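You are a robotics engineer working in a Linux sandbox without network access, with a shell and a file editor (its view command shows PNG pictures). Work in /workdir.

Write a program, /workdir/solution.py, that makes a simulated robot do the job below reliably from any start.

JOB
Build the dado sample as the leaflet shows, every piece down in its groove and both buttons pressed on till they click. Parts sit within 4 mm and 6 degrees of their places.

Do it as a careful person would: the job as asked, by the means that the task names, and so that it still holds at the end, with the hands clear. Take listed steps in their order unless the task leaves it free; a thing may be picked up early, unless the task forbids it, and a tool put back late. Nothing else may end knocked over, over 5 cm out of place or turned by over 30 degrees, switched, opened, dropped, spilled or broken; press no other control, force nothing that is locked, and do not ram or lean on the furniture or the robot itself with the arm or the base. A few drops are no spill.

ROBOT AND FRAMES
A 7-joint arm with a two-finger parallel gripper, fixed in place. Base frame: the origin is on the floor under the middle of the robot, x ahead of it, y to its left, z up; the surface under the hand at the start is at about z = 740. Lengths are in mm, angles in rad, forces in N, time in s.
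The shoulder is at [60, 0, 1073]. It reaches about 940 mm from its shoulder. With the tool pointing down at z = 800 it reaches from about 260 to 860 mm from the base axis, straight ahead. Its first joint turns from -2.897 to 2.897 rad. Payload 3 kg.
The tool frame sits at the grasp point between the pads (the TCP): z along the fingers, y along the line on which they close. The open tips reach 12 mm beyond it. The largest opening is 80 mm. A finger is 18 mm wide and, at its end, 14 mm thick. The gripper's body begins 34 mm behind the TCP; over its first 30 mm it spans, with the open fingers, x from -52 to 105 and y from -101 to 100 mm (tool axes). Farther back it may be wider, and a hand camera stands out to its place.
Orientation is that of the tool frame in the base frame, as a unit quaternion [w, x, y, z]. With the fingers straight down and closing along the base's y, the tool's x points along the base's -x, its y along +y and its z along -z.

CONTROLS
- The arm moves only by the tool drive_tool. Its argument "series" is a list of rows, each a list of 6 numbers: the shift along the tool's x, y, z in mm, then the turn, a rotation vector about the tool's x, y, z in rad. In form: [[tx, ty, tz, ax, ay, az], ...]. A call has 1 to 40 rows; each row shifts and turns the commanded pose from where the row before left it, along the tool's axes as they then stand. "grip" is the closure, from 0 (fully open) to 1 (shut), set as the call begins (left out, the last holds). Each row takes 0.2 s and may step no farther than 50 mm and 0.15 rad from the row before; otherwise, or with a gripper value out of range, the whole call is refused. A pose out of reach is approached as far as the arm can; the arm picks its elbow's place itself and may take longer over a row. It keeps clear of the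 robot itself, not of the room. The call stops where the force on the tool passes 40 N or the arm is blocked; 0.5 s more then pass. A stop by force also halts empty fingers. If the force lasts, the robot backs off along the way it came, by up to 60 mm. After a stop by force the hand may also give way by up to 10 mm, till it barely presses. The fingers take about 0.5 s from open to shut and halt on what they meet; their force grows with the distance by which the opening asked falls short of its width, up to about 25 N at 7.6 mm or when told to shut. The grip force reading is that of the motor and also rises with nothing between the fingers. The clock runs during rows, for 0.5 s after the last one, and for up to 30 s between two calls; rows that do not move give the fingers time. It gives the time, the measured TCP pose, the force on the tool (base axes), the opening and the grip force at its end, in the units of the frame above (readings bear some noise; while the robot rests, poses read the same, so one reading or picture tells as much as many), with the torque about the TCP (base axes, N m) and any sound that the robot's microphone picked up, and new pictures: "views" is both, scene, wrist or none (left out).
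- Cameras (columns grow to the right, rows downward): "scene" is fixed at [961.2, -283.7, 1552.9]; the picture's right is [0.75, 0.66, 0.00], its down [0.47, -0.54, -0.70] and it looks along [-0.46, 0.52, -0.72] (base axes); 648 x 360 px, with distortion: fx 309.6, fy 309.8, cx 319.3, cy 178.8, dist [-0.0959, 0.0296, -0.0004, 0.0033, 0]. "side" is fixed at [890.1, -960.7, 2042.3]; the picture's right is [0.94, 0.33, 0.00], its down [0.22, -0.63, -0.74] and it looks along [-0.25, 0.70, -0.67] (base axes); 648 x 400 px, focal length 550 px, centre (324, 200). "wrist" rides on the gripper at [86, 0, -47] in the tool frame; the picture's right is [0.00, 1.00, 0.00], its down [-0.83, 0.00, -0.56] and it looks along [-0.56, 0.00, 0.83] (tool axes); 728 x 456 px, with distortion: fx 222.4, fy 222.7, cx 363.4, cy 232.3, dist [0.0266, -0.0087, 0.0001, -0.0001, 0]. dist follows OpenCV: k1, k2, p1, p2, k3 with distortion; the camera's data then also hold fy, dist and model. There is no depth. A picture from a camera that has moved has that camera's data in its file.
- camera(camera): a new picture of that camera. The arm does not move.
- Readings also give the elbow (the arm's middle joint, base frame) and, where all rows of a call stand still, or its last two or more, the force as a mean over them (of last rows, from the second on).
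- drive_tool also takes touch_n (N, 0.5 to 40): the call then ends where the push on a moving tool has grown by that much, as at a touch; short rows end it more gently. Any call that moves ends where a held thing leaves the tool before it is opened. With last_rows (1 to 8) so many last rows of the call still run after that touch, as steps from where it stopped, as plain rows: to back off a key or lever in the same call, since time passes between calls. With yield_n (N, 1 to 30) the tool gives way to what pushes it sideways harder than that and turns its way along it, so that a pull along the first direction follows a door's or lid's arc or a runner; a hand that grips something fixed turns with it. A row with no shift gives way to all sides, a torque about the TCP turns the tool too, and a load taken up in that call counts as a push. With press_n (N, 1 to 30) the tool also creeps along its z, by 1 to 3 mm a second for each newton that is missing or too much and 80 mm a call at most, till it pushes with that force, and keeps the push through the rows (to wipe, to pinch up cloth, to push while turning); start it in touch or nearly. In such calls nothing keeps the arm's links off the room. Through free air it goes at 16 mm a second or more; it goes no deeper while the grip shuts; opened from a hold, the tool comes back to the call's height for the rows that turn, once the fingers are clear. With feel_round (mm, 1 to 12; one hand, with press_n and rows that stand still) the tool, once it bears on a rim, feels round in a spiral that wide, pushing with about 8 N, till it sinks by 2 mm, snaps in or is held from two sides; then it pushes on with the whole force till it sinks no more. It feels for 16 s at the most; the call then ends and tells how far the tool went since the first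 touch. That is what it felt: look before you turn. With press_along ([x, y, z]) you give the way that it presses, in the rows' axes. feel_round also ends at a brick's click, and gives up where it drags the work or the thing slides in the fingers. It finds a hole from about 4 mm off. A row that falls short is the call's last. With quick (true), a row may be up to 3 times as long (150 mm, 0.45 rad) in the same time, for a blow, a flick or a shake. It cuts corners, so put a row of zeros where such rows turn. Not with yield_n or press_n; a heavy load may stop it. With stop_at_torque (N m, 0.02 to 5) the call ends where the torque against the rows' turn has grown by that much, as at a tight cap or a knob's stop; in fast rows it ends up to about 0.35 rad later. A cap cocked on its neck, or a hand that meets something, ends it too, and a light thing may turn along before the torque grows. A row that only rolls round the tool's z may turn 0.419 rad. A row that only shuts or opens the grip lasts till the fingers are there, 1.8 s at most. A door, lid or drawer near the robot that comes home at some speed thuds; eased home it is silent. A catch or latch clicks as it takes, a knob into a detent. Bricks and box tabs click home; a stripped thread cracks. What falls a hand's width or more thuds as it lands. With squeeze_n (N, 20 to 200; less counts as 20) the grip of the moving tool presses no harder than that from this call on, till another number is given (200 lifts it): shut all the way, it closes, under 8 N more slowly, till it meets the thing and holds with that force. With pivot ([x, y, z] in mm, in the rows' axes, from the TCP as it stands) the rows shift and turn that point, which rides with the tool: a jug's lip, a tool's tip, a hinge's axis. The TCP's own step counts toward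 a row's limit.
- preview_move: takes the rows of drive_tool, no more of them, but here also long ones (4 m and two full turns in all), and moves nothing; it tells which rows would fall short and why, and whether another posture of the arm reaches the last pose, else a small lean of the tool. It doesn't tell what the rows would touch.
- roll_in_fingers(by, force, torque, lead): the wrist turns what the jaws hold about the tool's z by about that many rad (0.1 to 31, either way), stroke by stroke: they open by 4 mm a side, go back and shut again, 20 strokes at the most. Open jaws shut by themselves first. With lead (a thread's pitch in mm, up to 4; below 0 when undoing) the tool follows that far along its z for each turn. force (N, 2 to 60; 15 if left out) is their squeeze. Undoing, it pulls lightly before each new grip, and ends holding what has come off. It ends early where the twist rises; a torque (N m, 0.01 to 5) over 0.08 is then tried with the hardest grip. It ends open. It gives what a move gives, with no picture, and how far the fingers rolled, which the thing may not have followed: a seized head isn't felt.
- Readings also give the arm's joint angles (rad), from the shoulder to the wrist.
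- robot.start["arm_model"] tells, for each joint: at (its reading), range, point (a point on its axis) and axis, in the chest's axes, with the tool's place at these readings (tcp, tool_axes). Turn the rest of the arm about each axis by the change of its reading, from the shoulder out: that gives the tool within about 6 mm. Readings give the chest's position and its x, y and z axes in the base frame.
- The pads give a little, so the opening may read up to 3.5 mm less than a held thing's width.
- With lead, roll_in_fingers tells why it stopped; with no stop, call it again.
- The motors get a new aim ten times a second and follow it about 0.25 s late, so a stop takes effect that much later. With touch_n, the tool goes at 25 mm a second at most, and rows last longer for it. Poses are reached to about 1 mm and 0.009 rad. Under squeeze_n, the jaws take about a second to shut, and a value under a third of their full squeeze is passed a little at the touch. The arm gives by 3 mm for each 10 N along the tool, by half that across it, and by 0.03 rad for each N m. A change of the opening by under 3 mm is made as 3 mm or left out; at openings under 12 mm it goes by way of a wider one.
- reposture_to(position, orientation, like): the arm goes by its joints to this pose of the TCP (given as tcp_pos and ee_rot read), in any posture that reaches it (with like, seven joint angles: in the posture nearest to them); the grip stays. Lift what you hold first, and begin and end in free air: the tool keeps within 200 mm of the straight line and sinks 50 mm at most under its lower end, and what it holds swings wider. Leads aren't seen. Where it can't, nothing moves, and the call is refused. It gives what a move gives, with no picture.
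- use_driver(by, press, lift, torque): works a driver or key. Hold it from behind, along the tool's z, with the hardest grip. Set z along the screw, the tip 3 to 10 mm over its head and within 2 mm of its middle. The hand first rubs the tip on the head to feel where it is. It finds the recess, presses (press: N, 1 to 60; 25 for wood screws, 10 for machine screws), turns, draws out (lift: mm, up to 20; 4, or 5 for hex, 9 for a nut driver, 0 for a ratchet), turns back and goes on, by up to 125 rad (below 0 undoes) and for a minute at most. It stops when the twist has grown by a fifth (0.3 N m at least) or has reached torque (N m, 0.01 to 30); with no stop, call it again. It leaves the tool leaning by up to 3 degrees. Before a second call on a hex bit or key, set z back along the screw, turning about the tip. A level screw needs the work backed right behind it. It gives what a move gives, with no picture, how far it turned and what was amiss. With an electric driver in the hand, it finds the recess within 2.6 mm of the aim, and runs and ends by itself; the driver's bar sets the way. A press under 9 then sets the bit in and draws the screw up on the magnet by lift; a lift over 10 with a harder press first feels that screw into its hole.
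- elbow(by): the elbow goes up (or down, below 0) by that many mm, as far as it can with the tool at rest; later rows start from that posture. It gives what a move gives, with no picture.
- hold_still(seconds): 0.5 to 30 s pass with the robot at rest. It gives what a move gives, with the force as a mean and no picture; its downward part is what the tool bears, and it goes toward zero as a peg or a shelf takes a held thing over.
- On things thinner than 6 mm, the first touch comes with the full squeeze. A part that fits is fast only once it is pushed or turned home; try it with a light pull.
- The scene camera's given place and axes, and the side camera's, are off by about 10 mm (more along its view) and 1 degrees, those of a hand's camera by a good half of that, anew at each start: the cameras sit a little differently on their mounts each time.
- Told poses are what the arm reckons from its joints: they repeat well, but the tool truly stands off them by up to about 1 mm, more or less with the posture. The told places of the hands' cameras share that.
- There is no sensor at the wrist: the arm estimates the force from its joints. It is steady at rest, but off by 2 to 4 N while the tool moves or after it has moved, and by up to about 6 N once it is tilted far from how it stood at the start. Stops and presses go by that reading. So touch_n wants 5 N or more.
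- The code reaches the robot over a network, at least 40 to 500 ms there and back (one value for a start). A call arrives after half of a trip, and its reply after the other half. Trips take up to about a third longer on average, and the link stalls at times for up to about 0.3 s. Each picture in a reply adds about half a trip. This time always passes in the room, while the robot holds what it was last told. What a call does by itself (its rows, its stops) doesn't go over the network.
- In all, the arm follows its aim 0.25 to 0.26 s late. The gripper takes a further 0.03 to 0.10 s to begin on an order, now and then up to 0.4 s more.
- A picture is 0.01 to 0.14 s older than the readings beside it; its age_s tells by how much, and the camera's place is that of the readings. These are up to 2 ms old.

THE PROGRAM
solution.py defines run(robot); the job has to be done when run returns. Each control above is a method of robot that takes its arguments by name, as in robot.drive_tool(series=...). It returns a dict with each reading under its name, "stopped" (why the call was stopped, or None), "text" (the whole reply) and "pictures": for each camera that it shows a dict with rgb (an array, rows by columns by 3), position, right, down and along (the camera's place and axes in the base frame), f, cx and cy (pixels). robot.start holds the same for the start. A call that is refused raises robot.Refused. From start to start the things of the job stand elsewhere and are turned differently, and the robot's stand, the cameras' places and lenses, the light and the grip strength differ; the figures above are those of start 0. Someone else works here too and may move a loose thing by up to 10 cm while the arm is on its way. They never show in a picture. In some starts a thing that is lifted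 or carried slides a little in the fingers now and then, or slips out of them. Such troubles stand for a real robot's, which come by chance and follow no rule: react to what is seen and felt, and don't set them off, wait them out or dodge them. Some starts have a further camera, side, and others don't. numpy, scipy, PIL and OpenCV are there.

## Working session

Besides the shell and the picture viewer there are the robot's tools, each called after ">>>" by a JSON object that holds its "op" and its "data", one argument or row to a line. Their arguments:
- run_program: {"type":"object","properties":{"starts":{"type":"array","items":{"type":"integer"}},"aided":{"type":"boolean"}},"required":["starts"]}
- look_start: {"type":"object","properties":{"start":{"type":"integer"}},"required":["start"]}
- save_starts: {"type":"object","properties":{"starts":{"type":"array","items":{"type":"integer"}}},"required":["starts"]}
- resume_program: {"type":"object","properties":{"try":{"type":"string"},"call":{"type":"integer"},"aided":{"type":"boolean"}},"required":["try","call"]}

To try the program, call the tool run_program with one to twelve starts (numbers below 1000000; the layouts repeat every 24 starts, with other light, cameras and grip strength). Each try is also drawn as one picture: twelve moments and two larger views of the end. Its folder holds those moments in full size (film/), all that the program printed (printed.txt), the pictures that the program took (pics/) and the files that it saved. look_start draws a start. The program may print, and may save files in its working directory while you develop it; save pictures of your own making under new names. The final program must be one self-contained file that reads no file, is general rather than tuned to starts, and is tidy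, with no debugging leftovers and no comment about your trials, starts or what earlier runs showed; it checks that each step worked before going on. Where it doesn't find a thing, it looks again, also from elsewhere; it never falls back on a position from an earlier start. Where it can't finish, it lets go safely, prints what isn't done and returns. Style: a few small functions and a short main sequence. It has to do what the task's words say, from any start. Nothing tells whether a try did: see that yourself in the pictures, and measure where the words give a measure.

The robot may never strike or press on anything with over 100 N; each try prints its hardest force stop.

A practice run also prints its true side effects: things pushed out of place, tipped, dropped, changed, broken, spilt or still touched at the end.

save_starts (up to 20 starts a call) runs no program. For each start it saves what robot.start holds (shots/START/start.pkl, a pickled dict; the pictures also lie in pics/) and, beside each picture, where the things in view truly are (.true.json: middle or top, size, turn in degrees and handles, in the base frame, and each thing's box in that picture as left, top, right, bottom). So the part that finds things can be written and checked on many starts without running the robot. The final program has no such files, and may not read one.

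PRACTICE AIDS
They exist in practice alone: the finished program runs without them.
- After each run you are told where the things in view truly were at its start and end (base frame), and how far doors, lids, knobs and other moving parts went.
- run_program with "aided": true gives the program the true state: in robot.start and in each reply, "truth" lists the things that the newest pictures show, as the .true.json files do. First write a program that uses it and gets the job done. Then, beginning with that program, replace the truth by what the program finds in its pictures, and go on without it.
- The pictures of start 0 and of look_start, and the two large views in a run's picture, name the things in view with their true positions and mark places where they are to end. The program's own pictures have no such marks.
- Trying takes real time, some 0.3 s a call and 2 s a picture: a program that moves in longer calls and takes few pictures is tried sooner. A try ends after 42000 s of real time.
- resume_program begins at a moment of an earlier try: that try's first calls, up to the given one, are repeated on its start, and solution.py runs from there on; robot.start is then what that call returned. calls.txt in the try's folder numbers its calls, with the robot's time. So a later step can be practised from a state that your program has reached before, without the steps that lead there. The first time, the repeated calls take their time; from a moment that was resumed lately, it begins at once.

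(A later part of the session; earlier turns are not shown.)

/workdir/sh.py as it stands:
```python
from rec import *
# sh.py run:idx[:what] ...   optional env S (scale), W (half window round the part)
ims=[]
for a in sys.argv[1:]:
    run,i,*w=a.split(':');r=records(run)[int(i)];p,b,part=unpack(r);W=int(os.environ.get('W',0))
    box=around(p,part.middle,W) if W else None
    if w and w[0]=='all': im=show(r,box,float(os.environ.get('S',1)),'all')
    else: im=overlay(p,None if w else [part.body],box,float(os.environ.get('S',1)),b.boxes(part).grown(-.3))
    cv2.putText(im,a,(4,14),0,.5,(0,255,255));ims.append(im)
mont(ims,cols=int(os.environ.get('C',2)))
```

```bash
cd /workdir; sed -n '87,153p;210,250p' runs/025_start0/log.txt | sed -E 's/ [0-9.-]+\/[0-9.-]+ [0-9.-]+\/[0-9.-]+ \[[^]]*\] base/ base/' | cut -c1-150
```

```text
 932  590    plan plint lean -45/-45 gap 6.8/6.3 at [ 0. -6. 58.] w31 @(156,-26,51) tilt 0 yaw 0
 943  604 #47 hover plint 0.46 0.38 [-0.2 -0.1 0.2|-0 0 -17]
 947  610    down plint [0.1 -0.2 0.4|3 -4 6] None 51.0
 950  611    grip plint [0.1 -0.2 0.4|3 -4 6] 30.3 24.7
 963  620 #48 held plint 0.54 [-0.0 -0.0 -0.3|0 -0 -0] base 0.44 [-0.3 -0.2 0.0|-0 -0 -1] [0.1 0.1 -0.6|1 3 -1]
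 983  635    peck plint 138 (0, 0, 0) [-0.1 0.1 139.9|-0 -0 -4] -> [0.1 1.2 12.4|-0 0 -5] 12.4 False
 986  636 #49 held plint 0.53 [0.3 0.0 -0.1|-0 0 0] base 0.29 [-0.4 -0.1 -0.0|0 0 -1] [0.3 0.1 -0.6|1 1 1]
 997  644    peck plint 10 (0, 0, 0) [-0.1 -0.0 12.1|-1 1 -5] -> [0.3 -0.5 8.9|-1 1 -5] 8.9 True
1000  645 #50 held plint 0.54 [0.1 0.0 -0.1|-0 0 0] base 0.30 [-0.3 -0.3 -0.0|0 0 -1] [0.5 0.1 -0.7|3 1 1]
1021  660    peck plint 10 (0.0, 0.5, 0) [0.0 0.6 12.4|-2 1 -4] -> [-0.1 0.0 9.1|-2 1 -4] 9.1 True
1025  661 #51 held plint 0.57 [0.1 -0.0 -0.1|0 0 -0] base 0.31 [-0.3 -0.1 -0.0|0 0 -1] [0.2 -0.0 -0.7|3 1 1]
1043  677    peck plint 10 (0.0, -0.5, 0) [-0.2 -0.6 12.8|-2 1 -3] -> [-0.2 -0.6 8.6|-2 1 -5] 8.6 True
1046  677 #52 held plint 0.55 [0.0 -0.0 -0.0|0 -0 -0] base 0.28 [-0.3 -0.1 -0.0|0 0 -1] [0.3 0.1 -0.7|3 1 1]
1055  683    peck plint 10 (0.7, 0.0, 0) [0.5 -0.1 12.4|-2 1 -4] -> [0.4 0.0 8.6|-1 3 -3] 8.6 True
1058  684 #53 held plint 0.54 [0.0 0.0 -0.0|0 0 -0] base 0.29 [-0.3 -0.1 -0.0|0 0 -1] [0.4 -0.1 -0.5|2 1 -1]
1072  695    peck plint 10 (-0.7, 0.0, 0) [-0.8 -0.0 12.6|-2 1 -4] -> [-0.6 -0.1 8.9|-2 0 -3] 8.9 True
1076  696 #54 held plint 0.56 [0.1 -0.1 -0.1|0 0 -0] base 0.31 [-0.3 -0.1 -0.0|0 0 -1] [0.3 -0.1 -0.7|2 2 -0]
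1086  703    peck plint 10 (0.0, 1.0, 0) [0.0 1.2 12.6|-2 1 -4] -> [-0.1 1.2 10.1|-2 1 -4] 10.1 True
1090  704 #55 held plint 0.58 [0.0 -0.0 -0.0|-0 -0 0] base 0.32 [-0.3 -0.2 -0.0|0 0 -1] [0.3 -0.1 -0.8|2 1 1]
1102  712    peck plint 10 (0.0, -1.0, 0) [0.0 -1.3 12.5|-2 0 -5] -> [-0.2 -0.8 0.0|-2 -0 -3] 0.0 True
1107  714 #56 after plint None 0.51 [-0.6 -0.8 0.3|0 2 2] 0.51 0.11 0.15 0.29 base 0.35 [-0.2 0.4 -0.0|0 -0 -0]
1107  714    plan beadb lean 0/0 gap 12.0/3.0 at [  4.   0. 115.] w12 @(-126,0,79) tilt 0 yaw -0
1120  728 #57 hover beadb 0.46 0.46 [0.1 0.3 -0.0|-0 -1 3]
1124  733    down beadb [0.6 -1.0 -0.7|0 -2 -3] None 32.3
1125  734    grip beadb [0.5 -1.1 -0.6|0 -2 -3] 11.6 24.8
1138  742 #58 held beadb 0.48 [-0.1 0.2 -0.1|-3 2 0] base 0.40 [0.3 -0.4 0.0|-0 0 1] [-0.1 -0.6 0.1|0 0 -0]
1172  761    peck beadb 140 (0, 0, 0) [-0.3 0.1 142.5|3 -2 -3] -> [0.1 0.1 15.7|3 -2 -3] 15.7 False
1177  762 #59 held beadb 0.33 [-7.2 0.2 -11.4|0 -15 -0] base 0.36 [0.4 -0.2 0.0|0 0 0] [-0.4 -0.6 -0.3|-1 -2 -0]
1251  783    peck beadb 12 (0, 0, 0) [-0.1 -0.4 14.9|-3 1 2] -> [0.1 0.3 12.4|-1 2 2] 12.4 True
1255  784 #60 held beadb 0.23 [0.0 -0.1 0.0|-0 0 0] base 0.21 [-1.8 -0.3 0.0|0 0 1] [1.9 -0.7 -0.5|0 -0 0]
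1297  796    peck beadb 12 (0.0, 0.5, 0) [-0.2 0.5 14.7|-6 1 -4] -> [0.4 0.7 12.3|-2 7 0] 12.5 True
1302  797 #61 held beadb 0.31 [0.0 -0.2 -0.0|-0 -0 0] base 0.08 [-0.0 -0.0 0.0|-0 0 0] [0.4 -0.2 -0.5|0 2 -0]
1317  802    peck beadb 12 (0.0, -0.5, 0) [-0.1 -0.2 14.5|1 -1 1] -> [0.5 -0.2 12.4|1 -1 1] 12.5 True
1322  802 #62 held beadb 0.25 [-0.0 0.1 -0.0|0 0 0] base 0.23 [-2.4 -0.3 0.0|0 0 0] [2.6 -0.6 -0.6|1 1 1]
1345  810    peck beadb 12 (0.7, 0.0, 0) [0.7 0.1 13.9|1 0 -1] -> [2.3 -0.2 12.0|-2 -1 -1] 12.0 True
1350  811 #63 held beadb 0.25 [-0.0 0.0 -0.0|0 0 0] base 0.08 [-0.0 -0.0 0.0|0 0 0] [0.3 -0.3 -0.3|1 1 1]
1372  818    peck beadb 12 (-0.7, 0.0, 0) [-0.5 0.2 14.3|-2 -2 -1] -> [-0.4 0.3 12.2|-2 -2 -1] 12.2 True
1377  819 #64 held beadb 0.27 [0.0 -0.0 0.0|-0 0 0] base 0.08 [-0.0 -0.0 0.0|-0 0 0] [0.3 -0.4 -0.5|1 2 0]
1396  825    peck beadb 12 (0.0, 1.0, 0) [0.0 1.1 14.6|-1 -2 -1] -> [0.6 1.4 11.9|-1 -4 1] 12.0 True
1400  826 #65 held beadb 0.00 [0.0 0.0 -0.0|-0 0 -0] base 0.07 [0.0 0.0 0.0|-0 0 -0] [0.4 0.0 -0.2|3 1 2]
1428  835    peck beadb 12 (0.0, -1.0, 0) [-0.0 -1.3 14.3|2 -3 -1] -> [-0.1 -1.0 12.2|1 -1 -1] 12.2 True
1432  836 #66 held beadb 0.22 [-0.0 0.1 -0.0|0 0 -0] base 0.03 [0.0 -0.0 0.0|-0 0 -0] [0.4 -0.2 -0.2|1 0 2]
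1469  847    peck beadb 12 (1.4, 0.0, 0) [1.3 -0.1 14.2|-2 -1 2] -> [1.1 0.2 12.5|-2 -1 2] 12.6 True
1474  848 #67 held beadb 0.28 [0.0 -0.2 -0.0|-0 -0 0] base 0.10 [0.0 -0.0 0.0|-0 0 0] [0.4 -0.4 -0.4|1 1 0]
1532  867    peck beadb 12 (-1.4, 0.0, 0) [-1.9 -0.1 14.4|-5 7 6] -> [-1.4 0.4 12.1|-4 5 6] 12.2 True
1538  867 #68 held beadb 0.21 [0.0 -0.1 -0.0|-0 -0 0] base 0.09 [0.0 -0.0 0.0|-0 0 -0] [0.3 -0.1 -0.6|-0 1 -1]
1563  875    peck beadb 12 (0.0, 1.6, 0) [-0.1 1.8 14.8|-3 -3 -0] -> [0.3 1.8 12.0|1 -3 -3] 12.0 True
1568  876 #69 held beadb 0.00 [-0.0 -0.0 0.0|0 0 -0] base 0.07 [0.0 -0.0 0.0|-0 0 -0] [0.3 -0.0 -0.5|1 0 1]
1614  889    peck beadb 12 (0.0, -1.6, 0) [0.1 -1.8 14.3|-3 -0 -3] -> [-0.3 -1.1 12.0|-3 -0 -3] 12.0 True
1620  890 #70 held beadb 0.11 [-0.0 0.3 -0.0|0 0 -0] base 0.05 [0.0 -0.0 0.0|-0 0 -0] [0.5 -0.2 -0.2|0 1 1]
1651  900    peck beadb 12 (2.2399999999999998, 0.0, 0) [2.1 0.0 14.7|-4 -1 -3] -> [2.5 0.2 12.5|-4 -1 -3] 12.5 True
1657  900 #71 held beadb 0.24 [-0.0 0.2 -0.0|0 -0 -0] base 0.10 [0.0 0.0 0.0|-0 0 -0] [0.4 -0.1 -0.3|2 0 0]
1703  916    peck beadb 12 (-2.2399999999999998, 0.0, 0) [-2.3 0.2 14.3|-4 -5 -5] -> [-1.1 0.3 12.6|-2 -4 -5] 12.7 True
Trying again: the beadboard doesn't go in
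1723  924 #72 held beadb 0.42 [5.6 -0.3 16.3|1 -96 -0] base 0.26 [-0.0 -0.0 0.0|0 -0 0] [0.1 -0.1 -0.0|1 -0 -1]
1730  929    floor beadb [0.4 0.7 -2.9|1 -2 2] True
1739  937 #73 base  0.50 [-3.8 0.2 0.0|0 0 3]
1743  941 #74 base  0.49 [-3.8 0.1 0.0|0 -0 2]
1759  959 #77 locate beadb 2.9 @(1,-156,61) tilt 0 yaw 0 moved 4.7
1759  959    plan beadb lean 0/0 gap 12.0/3.0 at [  4.   0. 115.] w12 @(-130,-0,79) tilt 0 yaw 0
1767  968 #78 hover beadb 0.48 0.48 [-0.5 0.2 -0.0|-0 -0 9]
1773  976    down beadb [-0.3 -0.1 -0.3|-4 -0 3] None 32.0
1775  977    grip beadb [-0.3 -0.1 -0.3|-4 -0 3] 11.9 24.7
1787  984 #79 held beadb 0.50 [-0.2 0.0 -0.3|1 2 -0] base 0.37 [0.3 -0.1 0.0|-0 0 -0] [0.1 -0.3 -0.0|-0 1 1]
1813  998    peck beadb 140 (0, 0, 0) [-0.0 -0.2 142.4|0 -1 1] -> [0.1 0.2 16.7|0 -1 1] 16.7 False
1815  999 #80 held beadb 0.11 [0.0 -0.1 0.0|-0 -0 -0] base 0.38 [0.2 0.2 0.0|-0 0 -0] [0.3 0.0 -0.3|1 1 1]
1826 1006    peck beadb 12 (0, 0, 0) [0.1 -0.1 14.3|0 -2 0] -> [0.2 -0.1 0.1|-0 0 0] 0.1 True
2348 1368    plan beadb lean 10/10 gap 12.0/3.6 at [ -3.   0. 115.] w12 @(122,0,79) tilt 0 yaw 0
2357 1380 #107 hover beadb 0.44 0.44 [0.3 -0.7 -0.4|-0 -2 17]
2362 1388    down beadb [0.1 -0.5 -0.2|0 4 4] None 32.3
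2364 1389    grip beadb [0.1 -0.5 -0.3|0 4 4] 11.9 24.7
2380 1398 #108 held beadb 0.52 [-0.4 -0.2 0.0|3 -3 -0] base 0.48 [-0.1 -0.1 -0.0|0 -0 1] [-0.5 -0.2 -0.1|0 -2 -2]
2393 1407    peck beadb 140 (0, 0, 0) [-0.2 0.1 142.5|-3 3 3] -> [-0.3 0.1 126.9|-4 5 3] 127.0 False
2397 1408 #109 held beadb 0.52 [0.0 0.0 -0.0|1 -0 0] base 0.49 [-0.2 -0.0 -0.0|0 0 1] [-0.6 -0.1 -0.2|-1 -2 -1]
2457 1430    peck beadb 122 (0, 0, 0) [-0.1 -0.0 124.6|4 1 -2] -> [0.2 0.5 16.0|4 1 -2] 16.0 False
2460 1431 #110 held beadb 0.32 [9.2 0.3 -12.9|0 14 0] base 0.41 [0.0 -0.0 0.0|0 -0 0] [-0.6 0.1 -0.5|0 0 -1]
2542 1451    peck beadb 12 (0, 0, 0) [-0.0 0.2 14.1|2 4 -4] -> [0.2 0.3 14.1|2 4 -4] 14.2 True
2549 1452 #111 held beadb 0.11 [-0.0 0.1 -0.0|0 0 0] base 0.36 [-0.3 -0.1 0.0|0 0 1] [-0.9 0.1 -0.4|1 0 -2]
2574 1457    peck beadb 12 (0.0, 0.5, 0) [0.1 0.6 14.7|2 2 1] -> [0.2 0.7 14.4|1 2 3] 14.4 True
2580 1458 #112 held beadb 0.25 [-0.0 -0.0 -0.0|0 -0 -0] base 0.43 [-0.4 -0.1 0.0|-0 -0 -0] [-1.0 0.2 -0.4|-0 1 -1]
2611 1464    peck beadb 12 (0.0, -0.5, 0) [0.2 -0.6 14.5|-2 -3 2] -> [0.2 -0.7 14.6|-6 -3 2] 14.7 True
2617 1465 #113 held beadb 0.17 [0.0 -0.1 -0.0|-0 0 -0] base 0.34 [-0.4 -0.1 0.0|0 -0 1] [-1.0 0.1 -0.5|-0 -2 -2]
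2648 1471    peck beadb 12 (0.7, 0.0, 0) [0.7 -0.3 14.7|2 -4 2] -> [0.9 -0.3 14.6|0 -4 -0] 14.7 True
2655 1472 #114 held beadb 0.18 [-0.0 -0.1 -0.0|-0 0 -0] base 0.35 [-0.4 -0.1 0.0|-0 -0 1] [-0.9 0.1 -0.4|1 1 -1]
2692 1480    peck beadb 12 (-0.7, 0.0, 0) [-0.8 -0.1 14.5|-0 -0 -3] -> [-0.6 0.1 14.7|-0 -0 -3] 14.7 True
2699 1480 #115 held beadb 0.32 [0.0 -0.0 0.0|0 -0 -0] base 0.35 [-0.5 -0.1 0.0|0 -0 0] [-1.2 -0.0 -0.6|-2 1 1]
2718 1485    peck beadb 12 (0.0, 1.0, 0) [-0.1 1.0 14.5|-5 0 -0] -> [-0.2 1.1 14.5|-4 1 -0] 14.5 True
2724 1486 #116 held beadb 0.18 [0.0 0.1 0.0|0 -0 -0] base 0.40 [-0.5 -0.1 0.0|-0 -0 -0] [-1.0 0.2 -0.4|0 -1 1]
2780 1499    peck beadb 12 (0.0, -1.0, 0) [0.1 -0.9 14.6|1 1 1] -> [-0.0 -0.5 14.5|3 2 1] 14.6 True
2786 1500 #117 held beadb 0.00 [-0.0 0.0 0.0|-0 0 0] base 0.33 [-0.7 -0.2 0.0|0 -0 2] [-1.4 0.2 -0.5|1 0 -1]
2833 1510    peck beadb 12 (1.4, 0.0, 0) [1.4 0.2 14.5|-0 -0 -3] -> [1.5 0.4 14.5|-0 -0 -3] 14.5 True
2839 1510 #118 held beadb 0.29 [-0.0 -0.0 -0.0|-0 -0 -0] base 0.37 [-0.8 -0.3 0.0|0 -0 2] [-1.6 0.1 -0.6|1 -0 -1]
2885 1520    peck beadb 12 (-1.4, 0.0, 0) [-1.2 -0.1 14.5|0 -4 -4] -> [-0.8 0.0 14.8|-3 -2 -2] 14.9 True
2891 1521 #119 held beadb 0.26 [-0.0 0.0 -0.0|0 0 0] base 0.37 [-0.9 -0.5 0.0|0 -0 3] [-1.6 0.4 -0.5|1 1 -2]
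2922 1528    peck beadb 12 (0.0, 1.6, 0) [-0.0 1.3 14.6|-2 -2 4] -> [0.1 2.0 14.6|2 -2 4] 14.6 True
2927 1529 #120 held beadb 0.10 [0.0 0.1 0.0|0 -0 0] base 0.39 [-0.9 0.4 0.0|-0 -0 -2] [-1.8 -0.2 -0.6|-1 1 2]
2960 1536    peck beadb 12 (0.0, -1.6, 0) [0.1 -1.6 14.6|5 -1 0] -> [0.2 -1.2 14.5|7 -1 1] 14.5 True
2965 1537 #121 held beadb 0.00 [0.0 -0.0 0.0|0 0 -0] base 0.28 [-0.8 0.1 0.0|0 -0 -1] [-1.6 0.2 -0.8|3 -2 2]
3000 1545    peck beadb 12 (2.2399999999999998, 0.0, 0) [2.2 -0.1 14.5|-4 1 -0] -> [2.7 -0.0 14.3|-4 1 -0] 14.4 True
3006 1546 #122 held beadb 0.14 [-0.0 0.1 -0.1|0 0 0] base 0.37 [-0.9 0.4 0.0|-0 -0 -4] [-1.6 0.1 -0.5|-0 -0 4]
3059 1557    peck beadb 12 (-2.2399999999999998, 0.0, 0) [-1.9 -0.0 14.6|-1 -5 -0] -> [-1.3 0.5 14.7|2 -6 -0] 14.8 True
Trying again: the beadboard doesn't go in
3097 1570 #123 held beadb 0.38 [-12.3 0.1 14.5|-1 -5 -0] base 0.33 [-0.0 0.0 -0.0|-0 -0 0] [0.5 0.3 0.1|1 -0 0]
3112 1581    floor beadb [0.2 -0.5 -1.3|-1 2 3] True
3122 1589 #124 base  0.45 [-4.8 -0.0 0.0|0 -0 2]
3126 1593 #125 base  0.40 [-5.0 0.1 0.0|0 -0 1]
3143 1611 #128 locate beadb 2.5 @(-7,-157,61) tilt 0 yaw -174 moved 10.9
3143 1611    plan beadb lean 10/10 gap 12.0/3.6 at [ -3.   0. 115.] w12 @(121,0,79) tilt 0 yaw 0
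```

```bash
cd /workdir; export OMP_NUM_THREADS=1; grep -E "#(58|59|108|109|110) " runs/025_start0/log.txt | cut -c1-190; S=1 C=2 python sh.py 025_start0:58 025_start0:59 025_start0:109 025_start0:110
```

```text
1138  742 #58 held beadb 0.48 [-0.1 0.2 -0.1|-3 2 0] 0.58/0.48 0.59/0.48 [-0.1 0.2 -0.1|-3 3 0] base 0.40 [0.3 -0.4 0.0|-0 0 1] [-0.1 -0.6 0.1|0 0 -0]
1177  762 #59 held beadb 0.33 [-7.2 0.2 -11.4|0 -15 -0] -0.01/0.05 0.28/0.33 [-7.2 0.2 -11.4|0 -15 -0] base 0.36 [0.4 -0.2 0.0|0 0 0] [-0.4 -0.6 -0.3|-1 -2 -0]
2380 1398 #108 held beadb 0.52 [-0.4 -0.2 0.0|3 -3 -0] 0.59/0.52 0.59/0.52 [-1.3 -0.1 0.3|3 -3 0] base 0.48 [-0.1 -0.1 -0.0|0 -0 1] [-0.5 -0.2 -0.1|0 -2 -2]
2397 1408 #109 held beadb 0.52 [0.0 0.0 -0.0|1 -0 0] 0.58/0.52 0.56/0.49 [0.0 -0.2 12.5|0 -57 -0] base 0.49 [-0.2 -0.0 -0.0|0 0 1] [-0.6 -0.1 -0.2|-1 -2 -1]
2460 1431 #110 held beadb 0.32 [9.2 0.3 -12.9|0 14 0] 0.07/0.17 0.25/0.32 [9.2 0.3 -12.9|0 14 0] base 0.41 [0.0 -0.0 0.0|0 -0 0] [-0.6 0.1 -0.5|0 0 -1]
```

View /workdir/v/z.png

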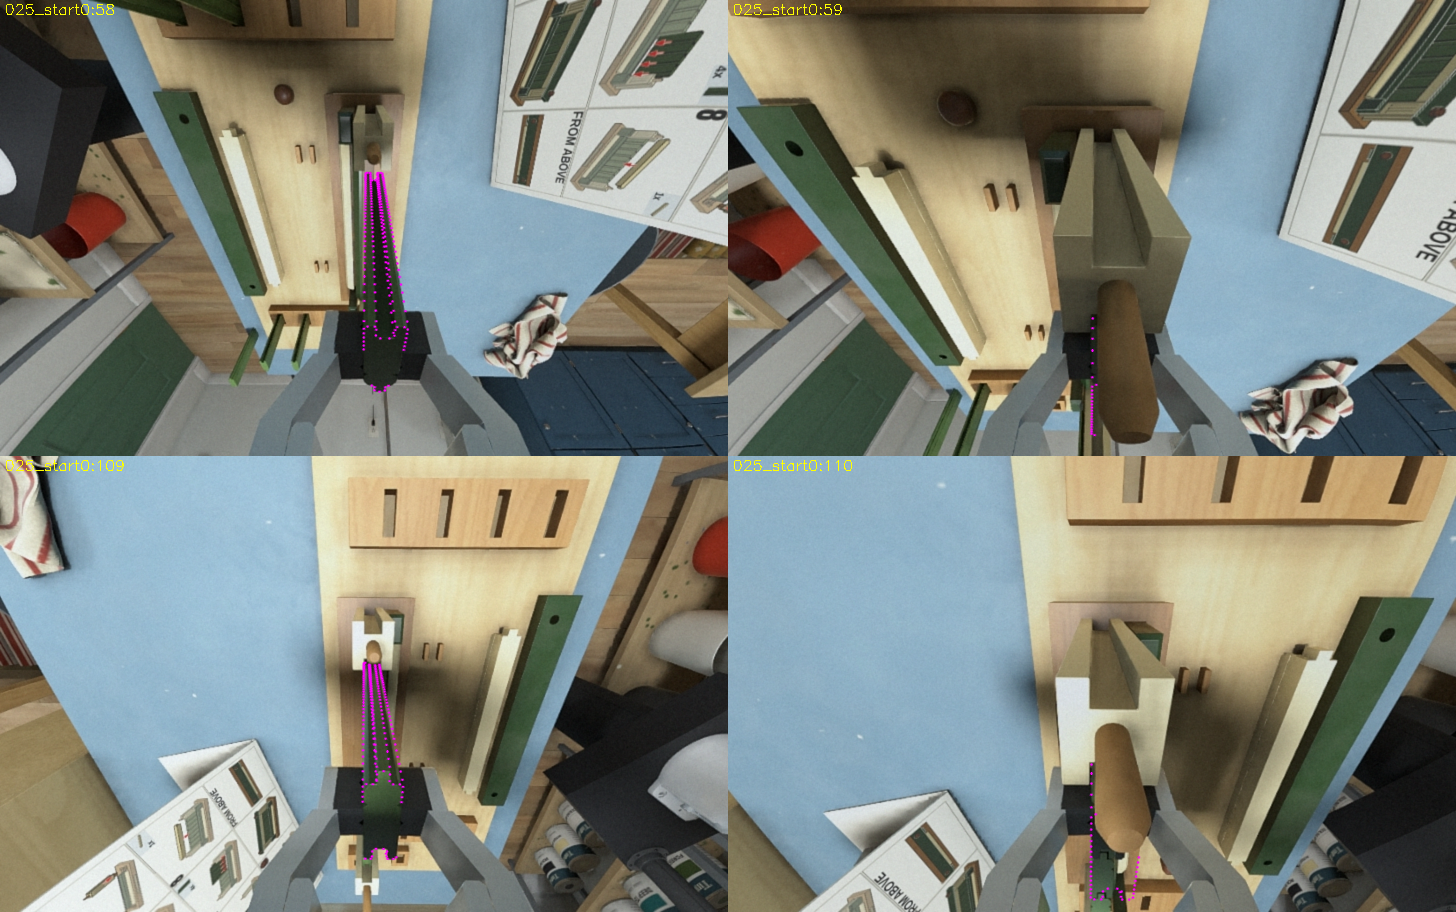

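```bash
cd /workdir; for s in 7 12 15 16; do echo "== $s"; grep -n -B3 -A1 "left the tool" runs/025_start$s/calls.log | grep -v keys | sed -E 's/ q [-0-9. ]+ at/ at/' | cut -c1-170; done
```

```text
== 7
41-48 91.5 drive 3 [-0.8 -0.5 11.6] {'touch_n': 10} at [414.4, 412.2, 804.2] F [1.8, 0.1, 0.5] w 19.2 
42-49 94.2 drive 10 [-0.   0.1 33.3] {'touch_n': 6} at [414.4, 412.1, 770.9] F [1.1, -0.9, 1.1] w 19.2 
43-50 95.2 drive 1 [0. 0. 0.] {'grip': 1.0} at [414.4, 412.1, 771.2] F [0.9, -1.3, 1.9] w 12.7 
44:51 96.5 drive 3 [  0.   -0.1 -30. ] {} at [414.3, 412.5, 800.8] F [0.4, -0.8, -0.8] w 0.0 stopped in row 3: the held thing left the tool; the commanded pose is 
45-53 97.8 drive 1 [-0.  0.  0.] {'grip': 0.75} at [414.3, 412.5, 800.7] F [0.4, -0.8, -0.8] w 20.0 
--
233-273 425.3 drive 3 [ 0.3 -0.7  0.4] {'touch_n': 10} at [230.9, 675.6, 899.0] F [0.8, 0.7, 0.0] w 59.9 
234-274 428.0 drive 10 [-0.   0.2 32.5] {'touch_n': 6} at [230.7, 675.8, 866.2] F [0.9, -0.3, -0.4] w 59.9 
235-275 429.5 drive 1 [0. 0. 0.] {'grip': 1.0} at [230.7, 675.8, 866.5] F [0.1, -0.9, -0.9] w 40.5 
236:276 430.7 drive 3 [ -0.3   0.1 -30. ] {} at [231.5, 675.8, 897.2] F [1.8, -0.3, -1.5] w 0.0 stopped in row 3: the held thing left the tool; the commanded pose is 
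237-278 432.0 drive 1 [0. 0. 0.] {'grip': 0.75} at [231.5, 675.6, 897.2] F [1.6, -0.2, -1.4] w 20.0 
== 12
442-506 779.0 drive 10 [ 0.3  0.2 33.2] {'touch_n': 6} at [397.6, 422.2, 865.8] F [-0.7, 0.5, -1.3] w 32.6 
443-507 779.9 drive 1 [-0.  0.  0.] {'grip': 1.0} at [397.5, 422.2, 865.9] F [-0.7, 0.4, -1.5] w 11.8 
444-508 781.1 drive 3 [ -0.   -0.1 -30. ] {} at [397.5, 422.1, 895.7] F [0.6, -1.0, -1.8] w 11.8 
445:509 782.6 drive 8 [  -0.    -0.8 -180. ] {} at [397.2, 422.4, 1001.5] F [-0.2, -1.0, -0.8] w 0.0 stopped in row 4: the held thing left the tool; the commanded pose is
446-511 783.7 drive 1 [0. 0. 0.] {'grip': 0.75} at [397.3, 422.7, 1001.5] F [-0.4, -1.0, -0.9] w 20.0 
== 15
345-397 649.8 drive 3 [0.1 0.1 0.2] {'touch_n': 10} at [703.8, 188.1, 897.9] F [1.8, -1.7, 0.6] w 59.9 
346-398 652.4 drive 10 [ 0.  -0.3 32.4] {'touch_n': 6} at [704.2, 188.0, 865.6] F [2.1, -1.7, 1.5] w 59.9 
347-399 654.0 drive 1 [0. 0. 0.] {'grip': 1.0} at [704.2, 188.1, 865.8] F [2.1, -1.9, 1.5] w 40.5 
348:400 655.5 drive 3 [ -0.2   0.  -30. ] {} at [703.7, 188.4, 896.0] F [2.2, -1.2, 0.7] w 0.0 stopped in row 3: the held thing left the tool; the commanded pose is 
349-402 656.9 drive 1 [-0. -0.  0.] {'grip': 0.75} at [703.7, 188.4, 896.0] F [2.2, -1.2, 0.8] w 20.0 
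== 16
149-169 305.8 drive 10 [ 5.9  0.2 32.2] {'touch_n': 6} at [839.5, 279.4, 770.9] F [-0.2, 1.5, 1.8] w 49.6 
150-170 307.5 drive 1 [ 0. -0.  0.] {'grip': 1.0} at [839.7, 279.5, 771.1] F [-0.1, 1.5, 1.8] w 30.1 
151-171 308.9 drive 3 [ -5.2  -0.1 -29.5] {} at [840.0, 279.1, 800.5] F [1.1, 1.5, -0.5] w 30.1 
152:172 310.9 drive 8 [ -30.3   -0.1 -172.9] {} at [839.7, 279.1, 938.3] F [0.9, 2.5, 1.6] w 0.0 stopped in row 5: the held thing left the tool; the commanded pose is 
154-174 312.6 drive 1 [0. 0. 0.] {'grip': 0.75} at [839.8, 279.3, 938.5] F [0.6, 2.9, 1.6] w 19.8 
```

```bash
cd /workdir; for s in 12 16; do echo "== $s"; grep -n -E "plan|Trying|RESULT|sought|locate|rake" runs/025_start$s/log.txt | cut -c1-150 | tail -22; done
```

```text
== 12
118:1417  767    plan beadb lean 0/0 gap 11.0/7.0 at [ -2.   0. 115.] w12 @(-89,0,79) tilt 0 yaw 0
122:Trying again: stopped in row 4: the held thing left the tool; the commanded pose is now the measured one
125:1505  847    sought beadb 2.2 @(-281,-67,24) tilt 90 yaw 16
126:1535  880 #69 locate beadb 1.8 @(-282,-67,24) tilt 90 yaw 16 moved 1.1
127:1535  880    plan beadb []
128:Trying again: there is no way to take the beadboard
131:1568  911 #74 locate beadb 2.1 @(-287,-69,24) tilt 90 yaw -164 moved 5.1
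132:1569  911    plan beadb []
133:1602  937    rake beadb 8 [27.8 0.1 -3.8|-6 -3 12] stopped in row 23: the force on the tool changed by as much as was asked; the commanded pose no
134:1623  954 #77 locate beadb 2.2 @(-317,-80,9) tilt 90 yaw -179 moved 35.2
135:1624  954    plan beadb []
136:Trying again: there is no way to take the beadboard
139:1654  986 #82 locate beadb 2.4 @(-317,-80,10) tilt 89 yaw -179 moved 1.1
140:1655  986    plan beadb []
141:Trying again: there is no way to take the beadboard
144:1683 1016 #87 locate beadb 2.5 @(-317,-80,10) tilt 89 yaw -179 moved 0.0
145:1683 1016    plan beadb []
146:Trying again: there is no way to take the beadboard
149:1712 1045 #92 locate beadb 2.4 @(-317,-81,10) tilt 89 yaw -180 moved 0.8
150:1713 1045    plan beadb []
151:Trying again: there is no way to take the beadboard
152:RESULT failed at 7 beadboard
== 16
14: 325   60    plan shoe  lean 0/0 gap 1.5/1.5 at [52.  0. 18.] w14 @(0,-33,34) tilt 0 yaw -0
23: 413  145    plan skirt lean 0/0 gap 6.7/2.0 at [55.  0. 38.] w12 @(-0,-16,44) tilt 0 yaw 0
31: 485  195    plan post lean 0/0 gap 12.0/12.0 at [  0.   0. 147.] w36 @(-156,0,97) tilt 0 yaw 0
40: 626  286    plan post lean -10/-10 gap 12.0/6.5 at [-13.   0.  34.] w30 VIA @(-476,-156,6) tilt 90 yaw -90
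44:Trying again: stopped in row 5: the held thing left the tool; the commanded pose is now the measured one
47: 720  387    sought post 3.0 @(375,182,3) tilt 90 yaw 8
48: 740  408 #25 locate post 3.4 @(375,182,3) tilt 90 yaw 8 moved 0.2
49: 740  408    plan post []
50:Trying again: there is no way to take the post
53: 776  444 #30 locate post 3.4 @(375,182,3) tilt 90 yaw 8 moved 0.1
54: 777  444    plan post []
55:Trying again: there is no way to take the post
58: 809  479 #35 locate post 3.4 @(375,182,3) tilt 90 yaw 8 moved 0.0
59: 809  479    plan post []
60:Trying again: there is no way to take the post
63: 850  517 #40 locate post 3.4 @(375,182,3) tilt 90 yaw 8 moved 0.1
64: 851  517    plan post []
65:Trying again: there is no way to take the post
68: 884  551 #45 locate post 3.4 @(375,182,3) tilt 90 yaw 8 moved 0.1
69: 885  551    plan post []
70:Trying again: there is no way to take the post
71:RESULT failed at 3 post
```

```bash
cd /workdir; f() { sed -E 's/ [0-9.-]+\/[0-9.-]+ [0-9.-]+\/[0-9.-]+ \[[^]]*\] base/ base/' | cut -c6-150; }; for s in 12 14 18; do echo == $s; grep -E "(plan|peck|after) plint" runs/025_start$s/log.txt | grep -v -E "VIA" | f; done; echo == 19; grep -E "plint|Trying" runs/025_start19/log.txt | head -24 | f
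```

```text
== 12
 420    plan plint lean -35/-35 gap 5.7/2.1 at [ 0. -9. 54.] w31 @(-156,-27,51) tilt 0 yaw -0
 465    peck plint 138 (0, 0, 0) [-0.2 -0.1 140.5|-4 -2 -4] -> [-0.9 1.9 16.6|-4 -2 -4] 16.6 False
 471    peck plint 10 (0, 0, 0) [-0.0 0.2 12.1|-4 -2 -4] -> [-0.5 0.2 9.2|-4 -2 -4] 9.2 True
 491    peck plint 10 (0.0, 0.5, 0) [-0.7 1.0 12.5|-4 -2 -4] -> [-0.5 0.8 -0.1|-1 -1 -3] -0.1 True
 493 #40 after plint None 0.43 [0.1 0.3 0.1|2 3 1] 0.43 0.16 0.11 0.23 base 0.23 [0.1 0.6 -0.0|0 0 -0]
 605    plan plint lean -45/-45 gap 8.4/6.3 at [ 0. -6. 58.] w31 @(156,-26,51) tilt 0 yaw -0
 650    peck plint 138 (0, 0, 0) [-0.0 0.2 140.6|-1 4 -2] -> [-0.9 -0.0 13.3|-1 4 -2] 13.4 False
 661    peck plint 10 (0, 0, 0) [-0.0 0.2 12.5|4 -2 -2] -> [0.1 -0.9 9.4|4 -3 -5] 9.4 True
 669    peck plint 10 (0.0, 0.5, 0) [-0.1 0.4 12.4|2 -2 -4] -> [0.1 0.5 10.3|2 -2 -4] 10.4 True
 678    peck plint 10 (0.0, -0.5, 0) [0.0 -0.5 12.7|2 -3 -3] -> [0.2 -0.3 8.3|3 -4 -2] 8.4 True
 687    peck plint 10 (0.7, 0.0, 0) [0.7 -0.3 12.0|2 -3 -2] -> [0.4 -0.3 9.3|2 -3 -2] 9.4 True
 696    peck plint 10 (-0.7, 0.0, 0) [-0.7 -0.2 12.8|2 -3 -2] -> [-0.2 0.3 0.2|2 -3 -2] 0.3 True
 698 #58 after plint None 0.45 [-0.5 0.3 -0.2|-1 0 -0] 0.45 0.13 0.17 0.28 base 0.24 [-0.4 0.3 -0.0|0 0 -2]
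== 14
 113    plan plint lean -20/-20 gap 8.6/12.0 at [ 0.  1. 55.] w31 @(68,-228,31) tilt 0 yaw 150
 410    plan plint lean -35/-35 gap 11.4/-15.0 at [ 0. -9. 54.] w31 @(-156,-27,51) tilt 0 yaw 0 BLOCKED by bead
 463    plan plint lean -35/-35 gap 11.4/2.1 at [ 0. -9. 54.] w31 @(-156,-27,51) tilt 0 yaw 0
 516    peck plint 138 (0, 0, 0) [-0.4 0.2 140.2|-0 -2 -3] -> [-0.2 0.1 13.8|-0 -2 -3] 13.8 False
 534    peck plint 10 (0, 0, 0) [0.2 -0.1 12.7|5 2 4] -> [0.2 -0.4 9.1|5 2 4] 9.1 True
 541    peck plint 10 (0.0, 0.5, 0) [0.1 0.4 12.7|-1 -4 4] -> [-0.0 -0.0 8.3|-1 -4 4] 8.3 True
 553    peck plint 10 (0.0, -0.5, 0) [0.1 -0.3 13.0|-1 -2 5] -> [0.3 -0.6 0.5|-1 -2 5] 0.5 True
 556 #42 after plint None 0.44 [0.0 -0.1 0.2|0 -1 2] 0.44 0.11 0.12 0.29 base 0.31 [0.1 0.3 -0.0|-0 0 1]
 688    plan plint lean -45/-45 gap 8.7/6.3 at [ 0. -6. 58.] w31 @(156,-27,51) tilt 0 yaw 0
 736    peck plint 138 (0, 0, 0) [0.1 -0.0 140.8|-3 1 -1] -> [0.1 -0.3 12.9|-3 1 -1] 13.0 False
 744    peck plint 10 (0, 0, 0) [-0.1 -0.2 12.5|-4 4 1] -> [-0.2 -0.6 8.9|-5 2 -0] 9.0 True
 755    peck plint 10 (0.0, 0.5, 0) [-0.3 0.4 12.3|-4 4 2] -> [-0.2 0.5 9.5|-4 4 2] 9.5 True
 764    peck plint 10 (0.0, -0.5, 0) [0.2 -0.6 12.4|-4 4 2] -> [0.3 -0.7 0.1|-6 2 0] 0.1 True
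 767 #58 after plint None 0.61 [-0.3 -0.4 0.2|-3 2 1] 0.61 0.17 0.19 0.30 base 0.36 [-0.1 0.2 -0.0|0 0 -1]
== 18
 418    plan plint lean -35/-35 gap 10.6/2.1 at [ 0. -9. 54.] w31 @(-156,-27,51) tilt 0 yaw 0
 462    peck plint 138 (0, 0, 0) [0.0 0.0 140.2|-3 3 2] -> [-0.3 1.9 16.6|-3 3 2] 16.6 False
 479    peck plint 10 (0, 0, 0) [0.3 -0.2 12.8|-3 3 2] -> [-0.4 -0.8 0.3|-3 3 2] 0.3 True
 481 #39 after plint None 0.50 [0.2 0.3 0.2|-3 -1 1] 0.50 0.16 0.15 0.26 base 0.35 [-0.0 0.8 -0.0|0 0 2]
 588    plan plint lean -45/-45 gap 7.6/6.3 at [ 0. -6. 58.] w31 @(156,-26,51) tilt 0 yaw 0
 640    peck plint 138 (0, 0, 0) [0.3 -0.2 140.8|-0 -5 2] -> [0.2 0.5 13.2|2 -6 2] 13.2 False
 650    peck plint 10 (0, 0, 0) [-0.0 0.0 12.8|-3 2 2] -> [0.4 -0.0 0.4|-0 2 5] 0.4 True
 652 #53 after plint None 0.65 [0.0 -0.3 0.1|3 0 -0] 0.65 0.17 0.14 0.35 base 0.32 [-0.1 0.2 -0.0|0 0 -1]
== 19
  55    stock plint 3.0 @(186,88,19) tilt 0 yaw -75
  55    stock plint 2.8 @(-374,-251,31) tilt 0 yaw -157
 106 #9 locate plint 3.7 @(186,88,19) tilt 0 yaw -76 moved 0.3
 106    plan plint lean 0/-0 gap 12.0/12.0 at [-0.  0. 55.] w16 @(4,-220,31) tilt 0 yaw -0
 113 #10 hover plint 0.50 0.09 [-0.0 -0.0 0.0|-0 -0 0]
 119    down plint [-0.2 -0.9 1.2|-0 -3 -4] None 35.6
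 120    grip plint [-0.2 -0.9 1.1|-0 -3 -4] 15.8 39.3
 132 #11 held plint 0.36 [-0.3 0.2 -0.2|-1 3 1] base 0.39 [-0.0 0.0 0.0|0 -0 0] [0.8 1.0 0.0|-3 1 -1]
 138    floor plint [-0.2 0.2 -0.1|-2 4 3] True
 712 #56 locate plint 2.9 @(4,-219,31) tilt 0 yaw 1 moved 0.7
 712    plan plint lean -35/-35 gap 12.0/-15.1 at [ 0. -9. 54.] w31 @(-156,-27,51) tilt 0 yaw 0 BLOCKED by bead
 758    plan plint lean -35/-35 gap 12.0/2.1 at [ 0. -9. 54.] w31 @(-156,-27,51) tilt 0 yaw 0
 772 #59 hover plint 0.54 0.45 [0.1 -0.1 0.3|0 -0 -2]
 777    down plint [0.3 0.2 -0.0|-2 -5 -0] None 50.5
 779    grip plint [0.2 0.2 -0.2|0 1 -0] 30.4 39.1
 793 #60 held plint 0.50 [-0.0 0.3 0.0|-1 0 0] base 0.33 [-2.1 0.8 -0.0|0 -0 1] [-0.1 2.6 0.4|-1 2 -1]
 812    peck plint 138 (0, 0, 0) [0.3 -0.2 140.2|-1 1 0] -> [0.3 -2.0 13.6|-2 4 1] 13.6 False
 812 #61 held plint 0.42 [-0.0 0.1 -0.0|-0 -0 0] base 0.20 [-0.4 -0.4 -0.0|-0 0 -3] [0.4 0.6 -0.2|3 2 3]
 830    peck plint 10 (0, 0, 0) [0.0 0.2 13.1|2 -2 -1] -> [0.2 0.1 9.8|1 -4 -2] 9.8 True
 830 #62 held plint 0.44 [0.2 0.1 -0.1|-0 1 0] base 0.20 [-0.8 -0.3 -0.0|0 0 -4] [0.2 1.1 -0.1|2 0 3]
 838    peck plint 10 (0.0, 0.5, 0) [-0.1 0.6 12.2|1 -2 -0] -> [-0.3 0.6 9.8|-0 -4 -1] 9.8 True
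 839 #63 held plint 0.37 [0.1 0.0 -0.1|0 0 -0] base 0.19 [-0.5 -0.2 -0.0|0 0 -2] [0.4 0.7 -0.2|-1 2 3]
 845    peck plint 10 (0.0, -0.5, 0) [-0.3 -0.5 12.6|0 -2 -2] -> [-0.0 -0.7 9.7|-1 -3 -3] 9.8 True
 846 #64 held plint 0.43 [0.1 -0.0 -0.1|0 0 -0] base 0.19 [-0.8 -0.5 -0.0|0 0 -4] [0.3 1.0 -0.0|2 0 4]
```

```bash
cd /workdir; f() { sed -E 's/ [0-9.-]+\/[0-9.-]+ [0-9.-]+\/[0-9.-]+ \[[^]]*\] base/ base/' | cut -c6-150; }; grep -E "(plan|peck|after) plint|Trying" runs/025_start7/log.txt | head -30 | f; grep -B2 -E "stopped in row.*(passed|limit|40)" runs/025_start7/calls.log | cut -c1-210 | head -8
```

```text
g again: the shoe moulding doesn't come up
 404    plan plint lean -45/-45 gap 12.0/-15.4 at [ 0. -6. 58.] w31 @(-156,-26,51) tilt 0 yaw -0 BLOCKED by bead
g again: the beadboard doesn't come up
 463    plan plint lean -45/-45 gap 12.0/6.3 at [ 0. -6. 58.] w31 @(-156,-27,51) tilt 0 yaw -0
 510    peck plint 138 (0, 0, 0) [-0.2 -0.2 140.7|-1 1 0] -> [-0.8 1.2 16.6|-0 2 1] 16.6 False
 525    peck plint 10 (0, 0, 0) [0.2 -0.1 12.4|-5 9 -6] -> [-1.5 -0.4 10.8|-8 25 -5] 11.2 True
 532    peck plint 10 (0.0, 0.5, 0) [-0.0 0.4 12.7|-3 1 -5] -> [-1.3 0.6 10.4|-8 14 -5] 10.7 True
 546    peck plint 10 (0.0, -0.5, 0) [0.1 -0.6 12.7|-2 7 -10] -> [-1.0 -0.6 11.0|-7 21 -5] 11.3 True
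 561    peck plint 10 (0.7, 0.0, 0) [0.5 0.0 12.2|-3 7 -1] -> [-1.4 -0.3 10.6|-8 22 1] 10.9 True
 576    peck plint 10 (-0.7, 0.0, 0) [-0.8 0.0 12.8|-2 6 -5] -> [-2.4 -0.4 11.2|-6 23 -4] 11.5 True
 591    peck plint 10 (0.0, 1.0, 0) [-0.1 0.9 12.6|-2 1 3] -> [-0.7 1.6 10.4|-7 8 0] 10.5 True
 611    peck plint 10 (0.0, -1.0, 0) [0.3 -1.4 12.6|-5 12 -10] -> [-0.5 -1.0 11.0|-8 23 -6] 11.3 True
 631    peck plint 10 (1.4, 0.0, 0) [2.0 -0.4 12.9|-3 5 0] -> [1.0 -0.2 10.3|-7 15 -4] 10.6 True
 647    peck plint 10 (-1.4, 0.0, 0) [-1.4 -0.1 12.8|1 8 -8] -> [-3.1 0.0 11.1|-3 23 -7] 11.4 True
 660    peck plint 10 (0.0, 1.6, 0) [0.2 1.7 12.9|4 0 3] -> [0.8 1.3 9.8|-11 6 -1] 9.9 True
 680    peck plint 10 (0.0, -1.6, 0) [-0.0 -1.3 12.3|-5 15 -5] -> [-0.3 -0.7 8.9|-9 30 -6] 9.4 True
 690    peck plint 10 (2.2399999999999998, 0.0, 0) [2.1 -0.2 12.6|-0 4 2] -> [2.5 0.4 8.5|-3 5 -3] 8.6 True
 709    peck plint 10 (-2.2399999999999998, 0.0, 0) [-2.1 -0.1 12.5|1 -5 6] -> [-2.9 0.2 9.1|-7 7 -4] 9.3 True
g again: the plinth block doesn't go in
 762    plan plint lean -45/-45 gap 8.8/6.3 at [ 0. -6. 58.] w31 @(-156,-27,51) tilt 0 yaw -0
 812    peck plint 138 (0, 0, 0) [-0.3 0.2 140.7|2 4 2] -> [-1.6 0.9 16.8|2 15 -2] 17.0 True
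 824    peck plint 10 (0, 0, 0) [-1.0 0.4 14.8|-4 23 -10] -> [-1.0 0.6 10.8|-11 33 -21] 11.3 True
 844    peck plint 10 (0.0, 0.5, 0) [2.2 1.0 11.3|-8 11 -19] -> [1.3 0.8 10.1|-11 21 -19] 10.4 True
 863    peck plint 10 (0.0, -0.5, 0) [-0.2 -0.6 12.4|-9 24 -13] -> [-1.0 -0.3 11.4|-13 32 -8] 11.9 True
 884    peck plint 10 (0.7, 0.0, 0) [0.2 -0.2 12.6|-3 27 -15] -> [0.7 0.7 10.2|-5 34 -17] 10.6 True
 904    peck plint 10 (-0.7, 0.0, 0) [0.1 0.3 12.7|-13 28 -6] -> [-1.2 0.6 9.9|-18 44 -5] 10.6 True
 924    peck plint 10 (0.0, 1.0, 0) [0.1 1.2 12.2|-5 21 -13] -> [0.5 1.0 10.0|-9 29 -17] 10.4 True
 944    peck plint 10 (0.0, -1.0, 0) [-0.3 -1.2 12.8|-8 26 -15] -> [-2.1 -1.0 10.7|-13 45 -12] 11.4 True
 961    peck plint 10 (1.4, 0.0, 0) [1.3 0.1 12.5|-2 21 -12] -> [-0.4 -0.8 9.5|-12 46 -10] 10.2 True
 981    peck plint 10 (-1.4, 0.0, 0) [-1.0 0.0 12.4|-11 24 -9] -> [-3.7 0.0 10.4|-20 43 -8] 11.1 True
551 819.3 drive 3 [2.5 0.  1.5] {'touch_n': 10} q 0.81 0.68 0.33 1.84 -1.96 0.36 2.06 at [341.2, 632.1, 845.4] F [8.6, 4.6, 30.5] w 30.2 
552 820.5 drive 3 [ 2.7 -0.1  1.3] {'touch_n': 10} q 0.81 0.68 0.33 1.84 -1.96 0.37 2.06 at [341.5, 632.2, 845.7] F [9.2, 5.0, 37.0] w 30.2 
553 821.8 drive 3 [ 3.  -0.8  1.4] {'touch_n': 10} q 0.81 0.68 0.33 1.84 -1.96 0.37 2.07 at [341.2, 631.5, 844.9] F [2.7, -0.3, 0.7] w 30.2 stopped in row 3: the force on the tool passed its limit at 41 N (the 
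--
616 901.0 drive 3 [ 0.4  0.  -0. ] {'touch_n': 10} q 0.75 0.70 0.40 1.84 -1.97 0.39 2.04 at [341.8, 630.7, 843.1] F [7.2, 9.8, 33.1] w 30.2 
617 902.3 drive 3 [0.1 0.7 0.4] {'touch_n': 10} q 0.74 0.70 0.40 1.84 -1.98 0.39 2.04 at [342.2, 630.9, 843.0] F [8.2, 8.3, 33.3] w 30.2 
618 904.2 drive 11 [11.5 -0.5 11.8] {'touch_n': 6} q 0.73 0.71 0.41 1.83 -1.99 0.37 2.05 at [342.4, 631.6, 840.2] F [0.2, -1.1, 0.1] w 30.2 stopped in row 6: the force on the tool passed its limit at 43 N (the 
--
```

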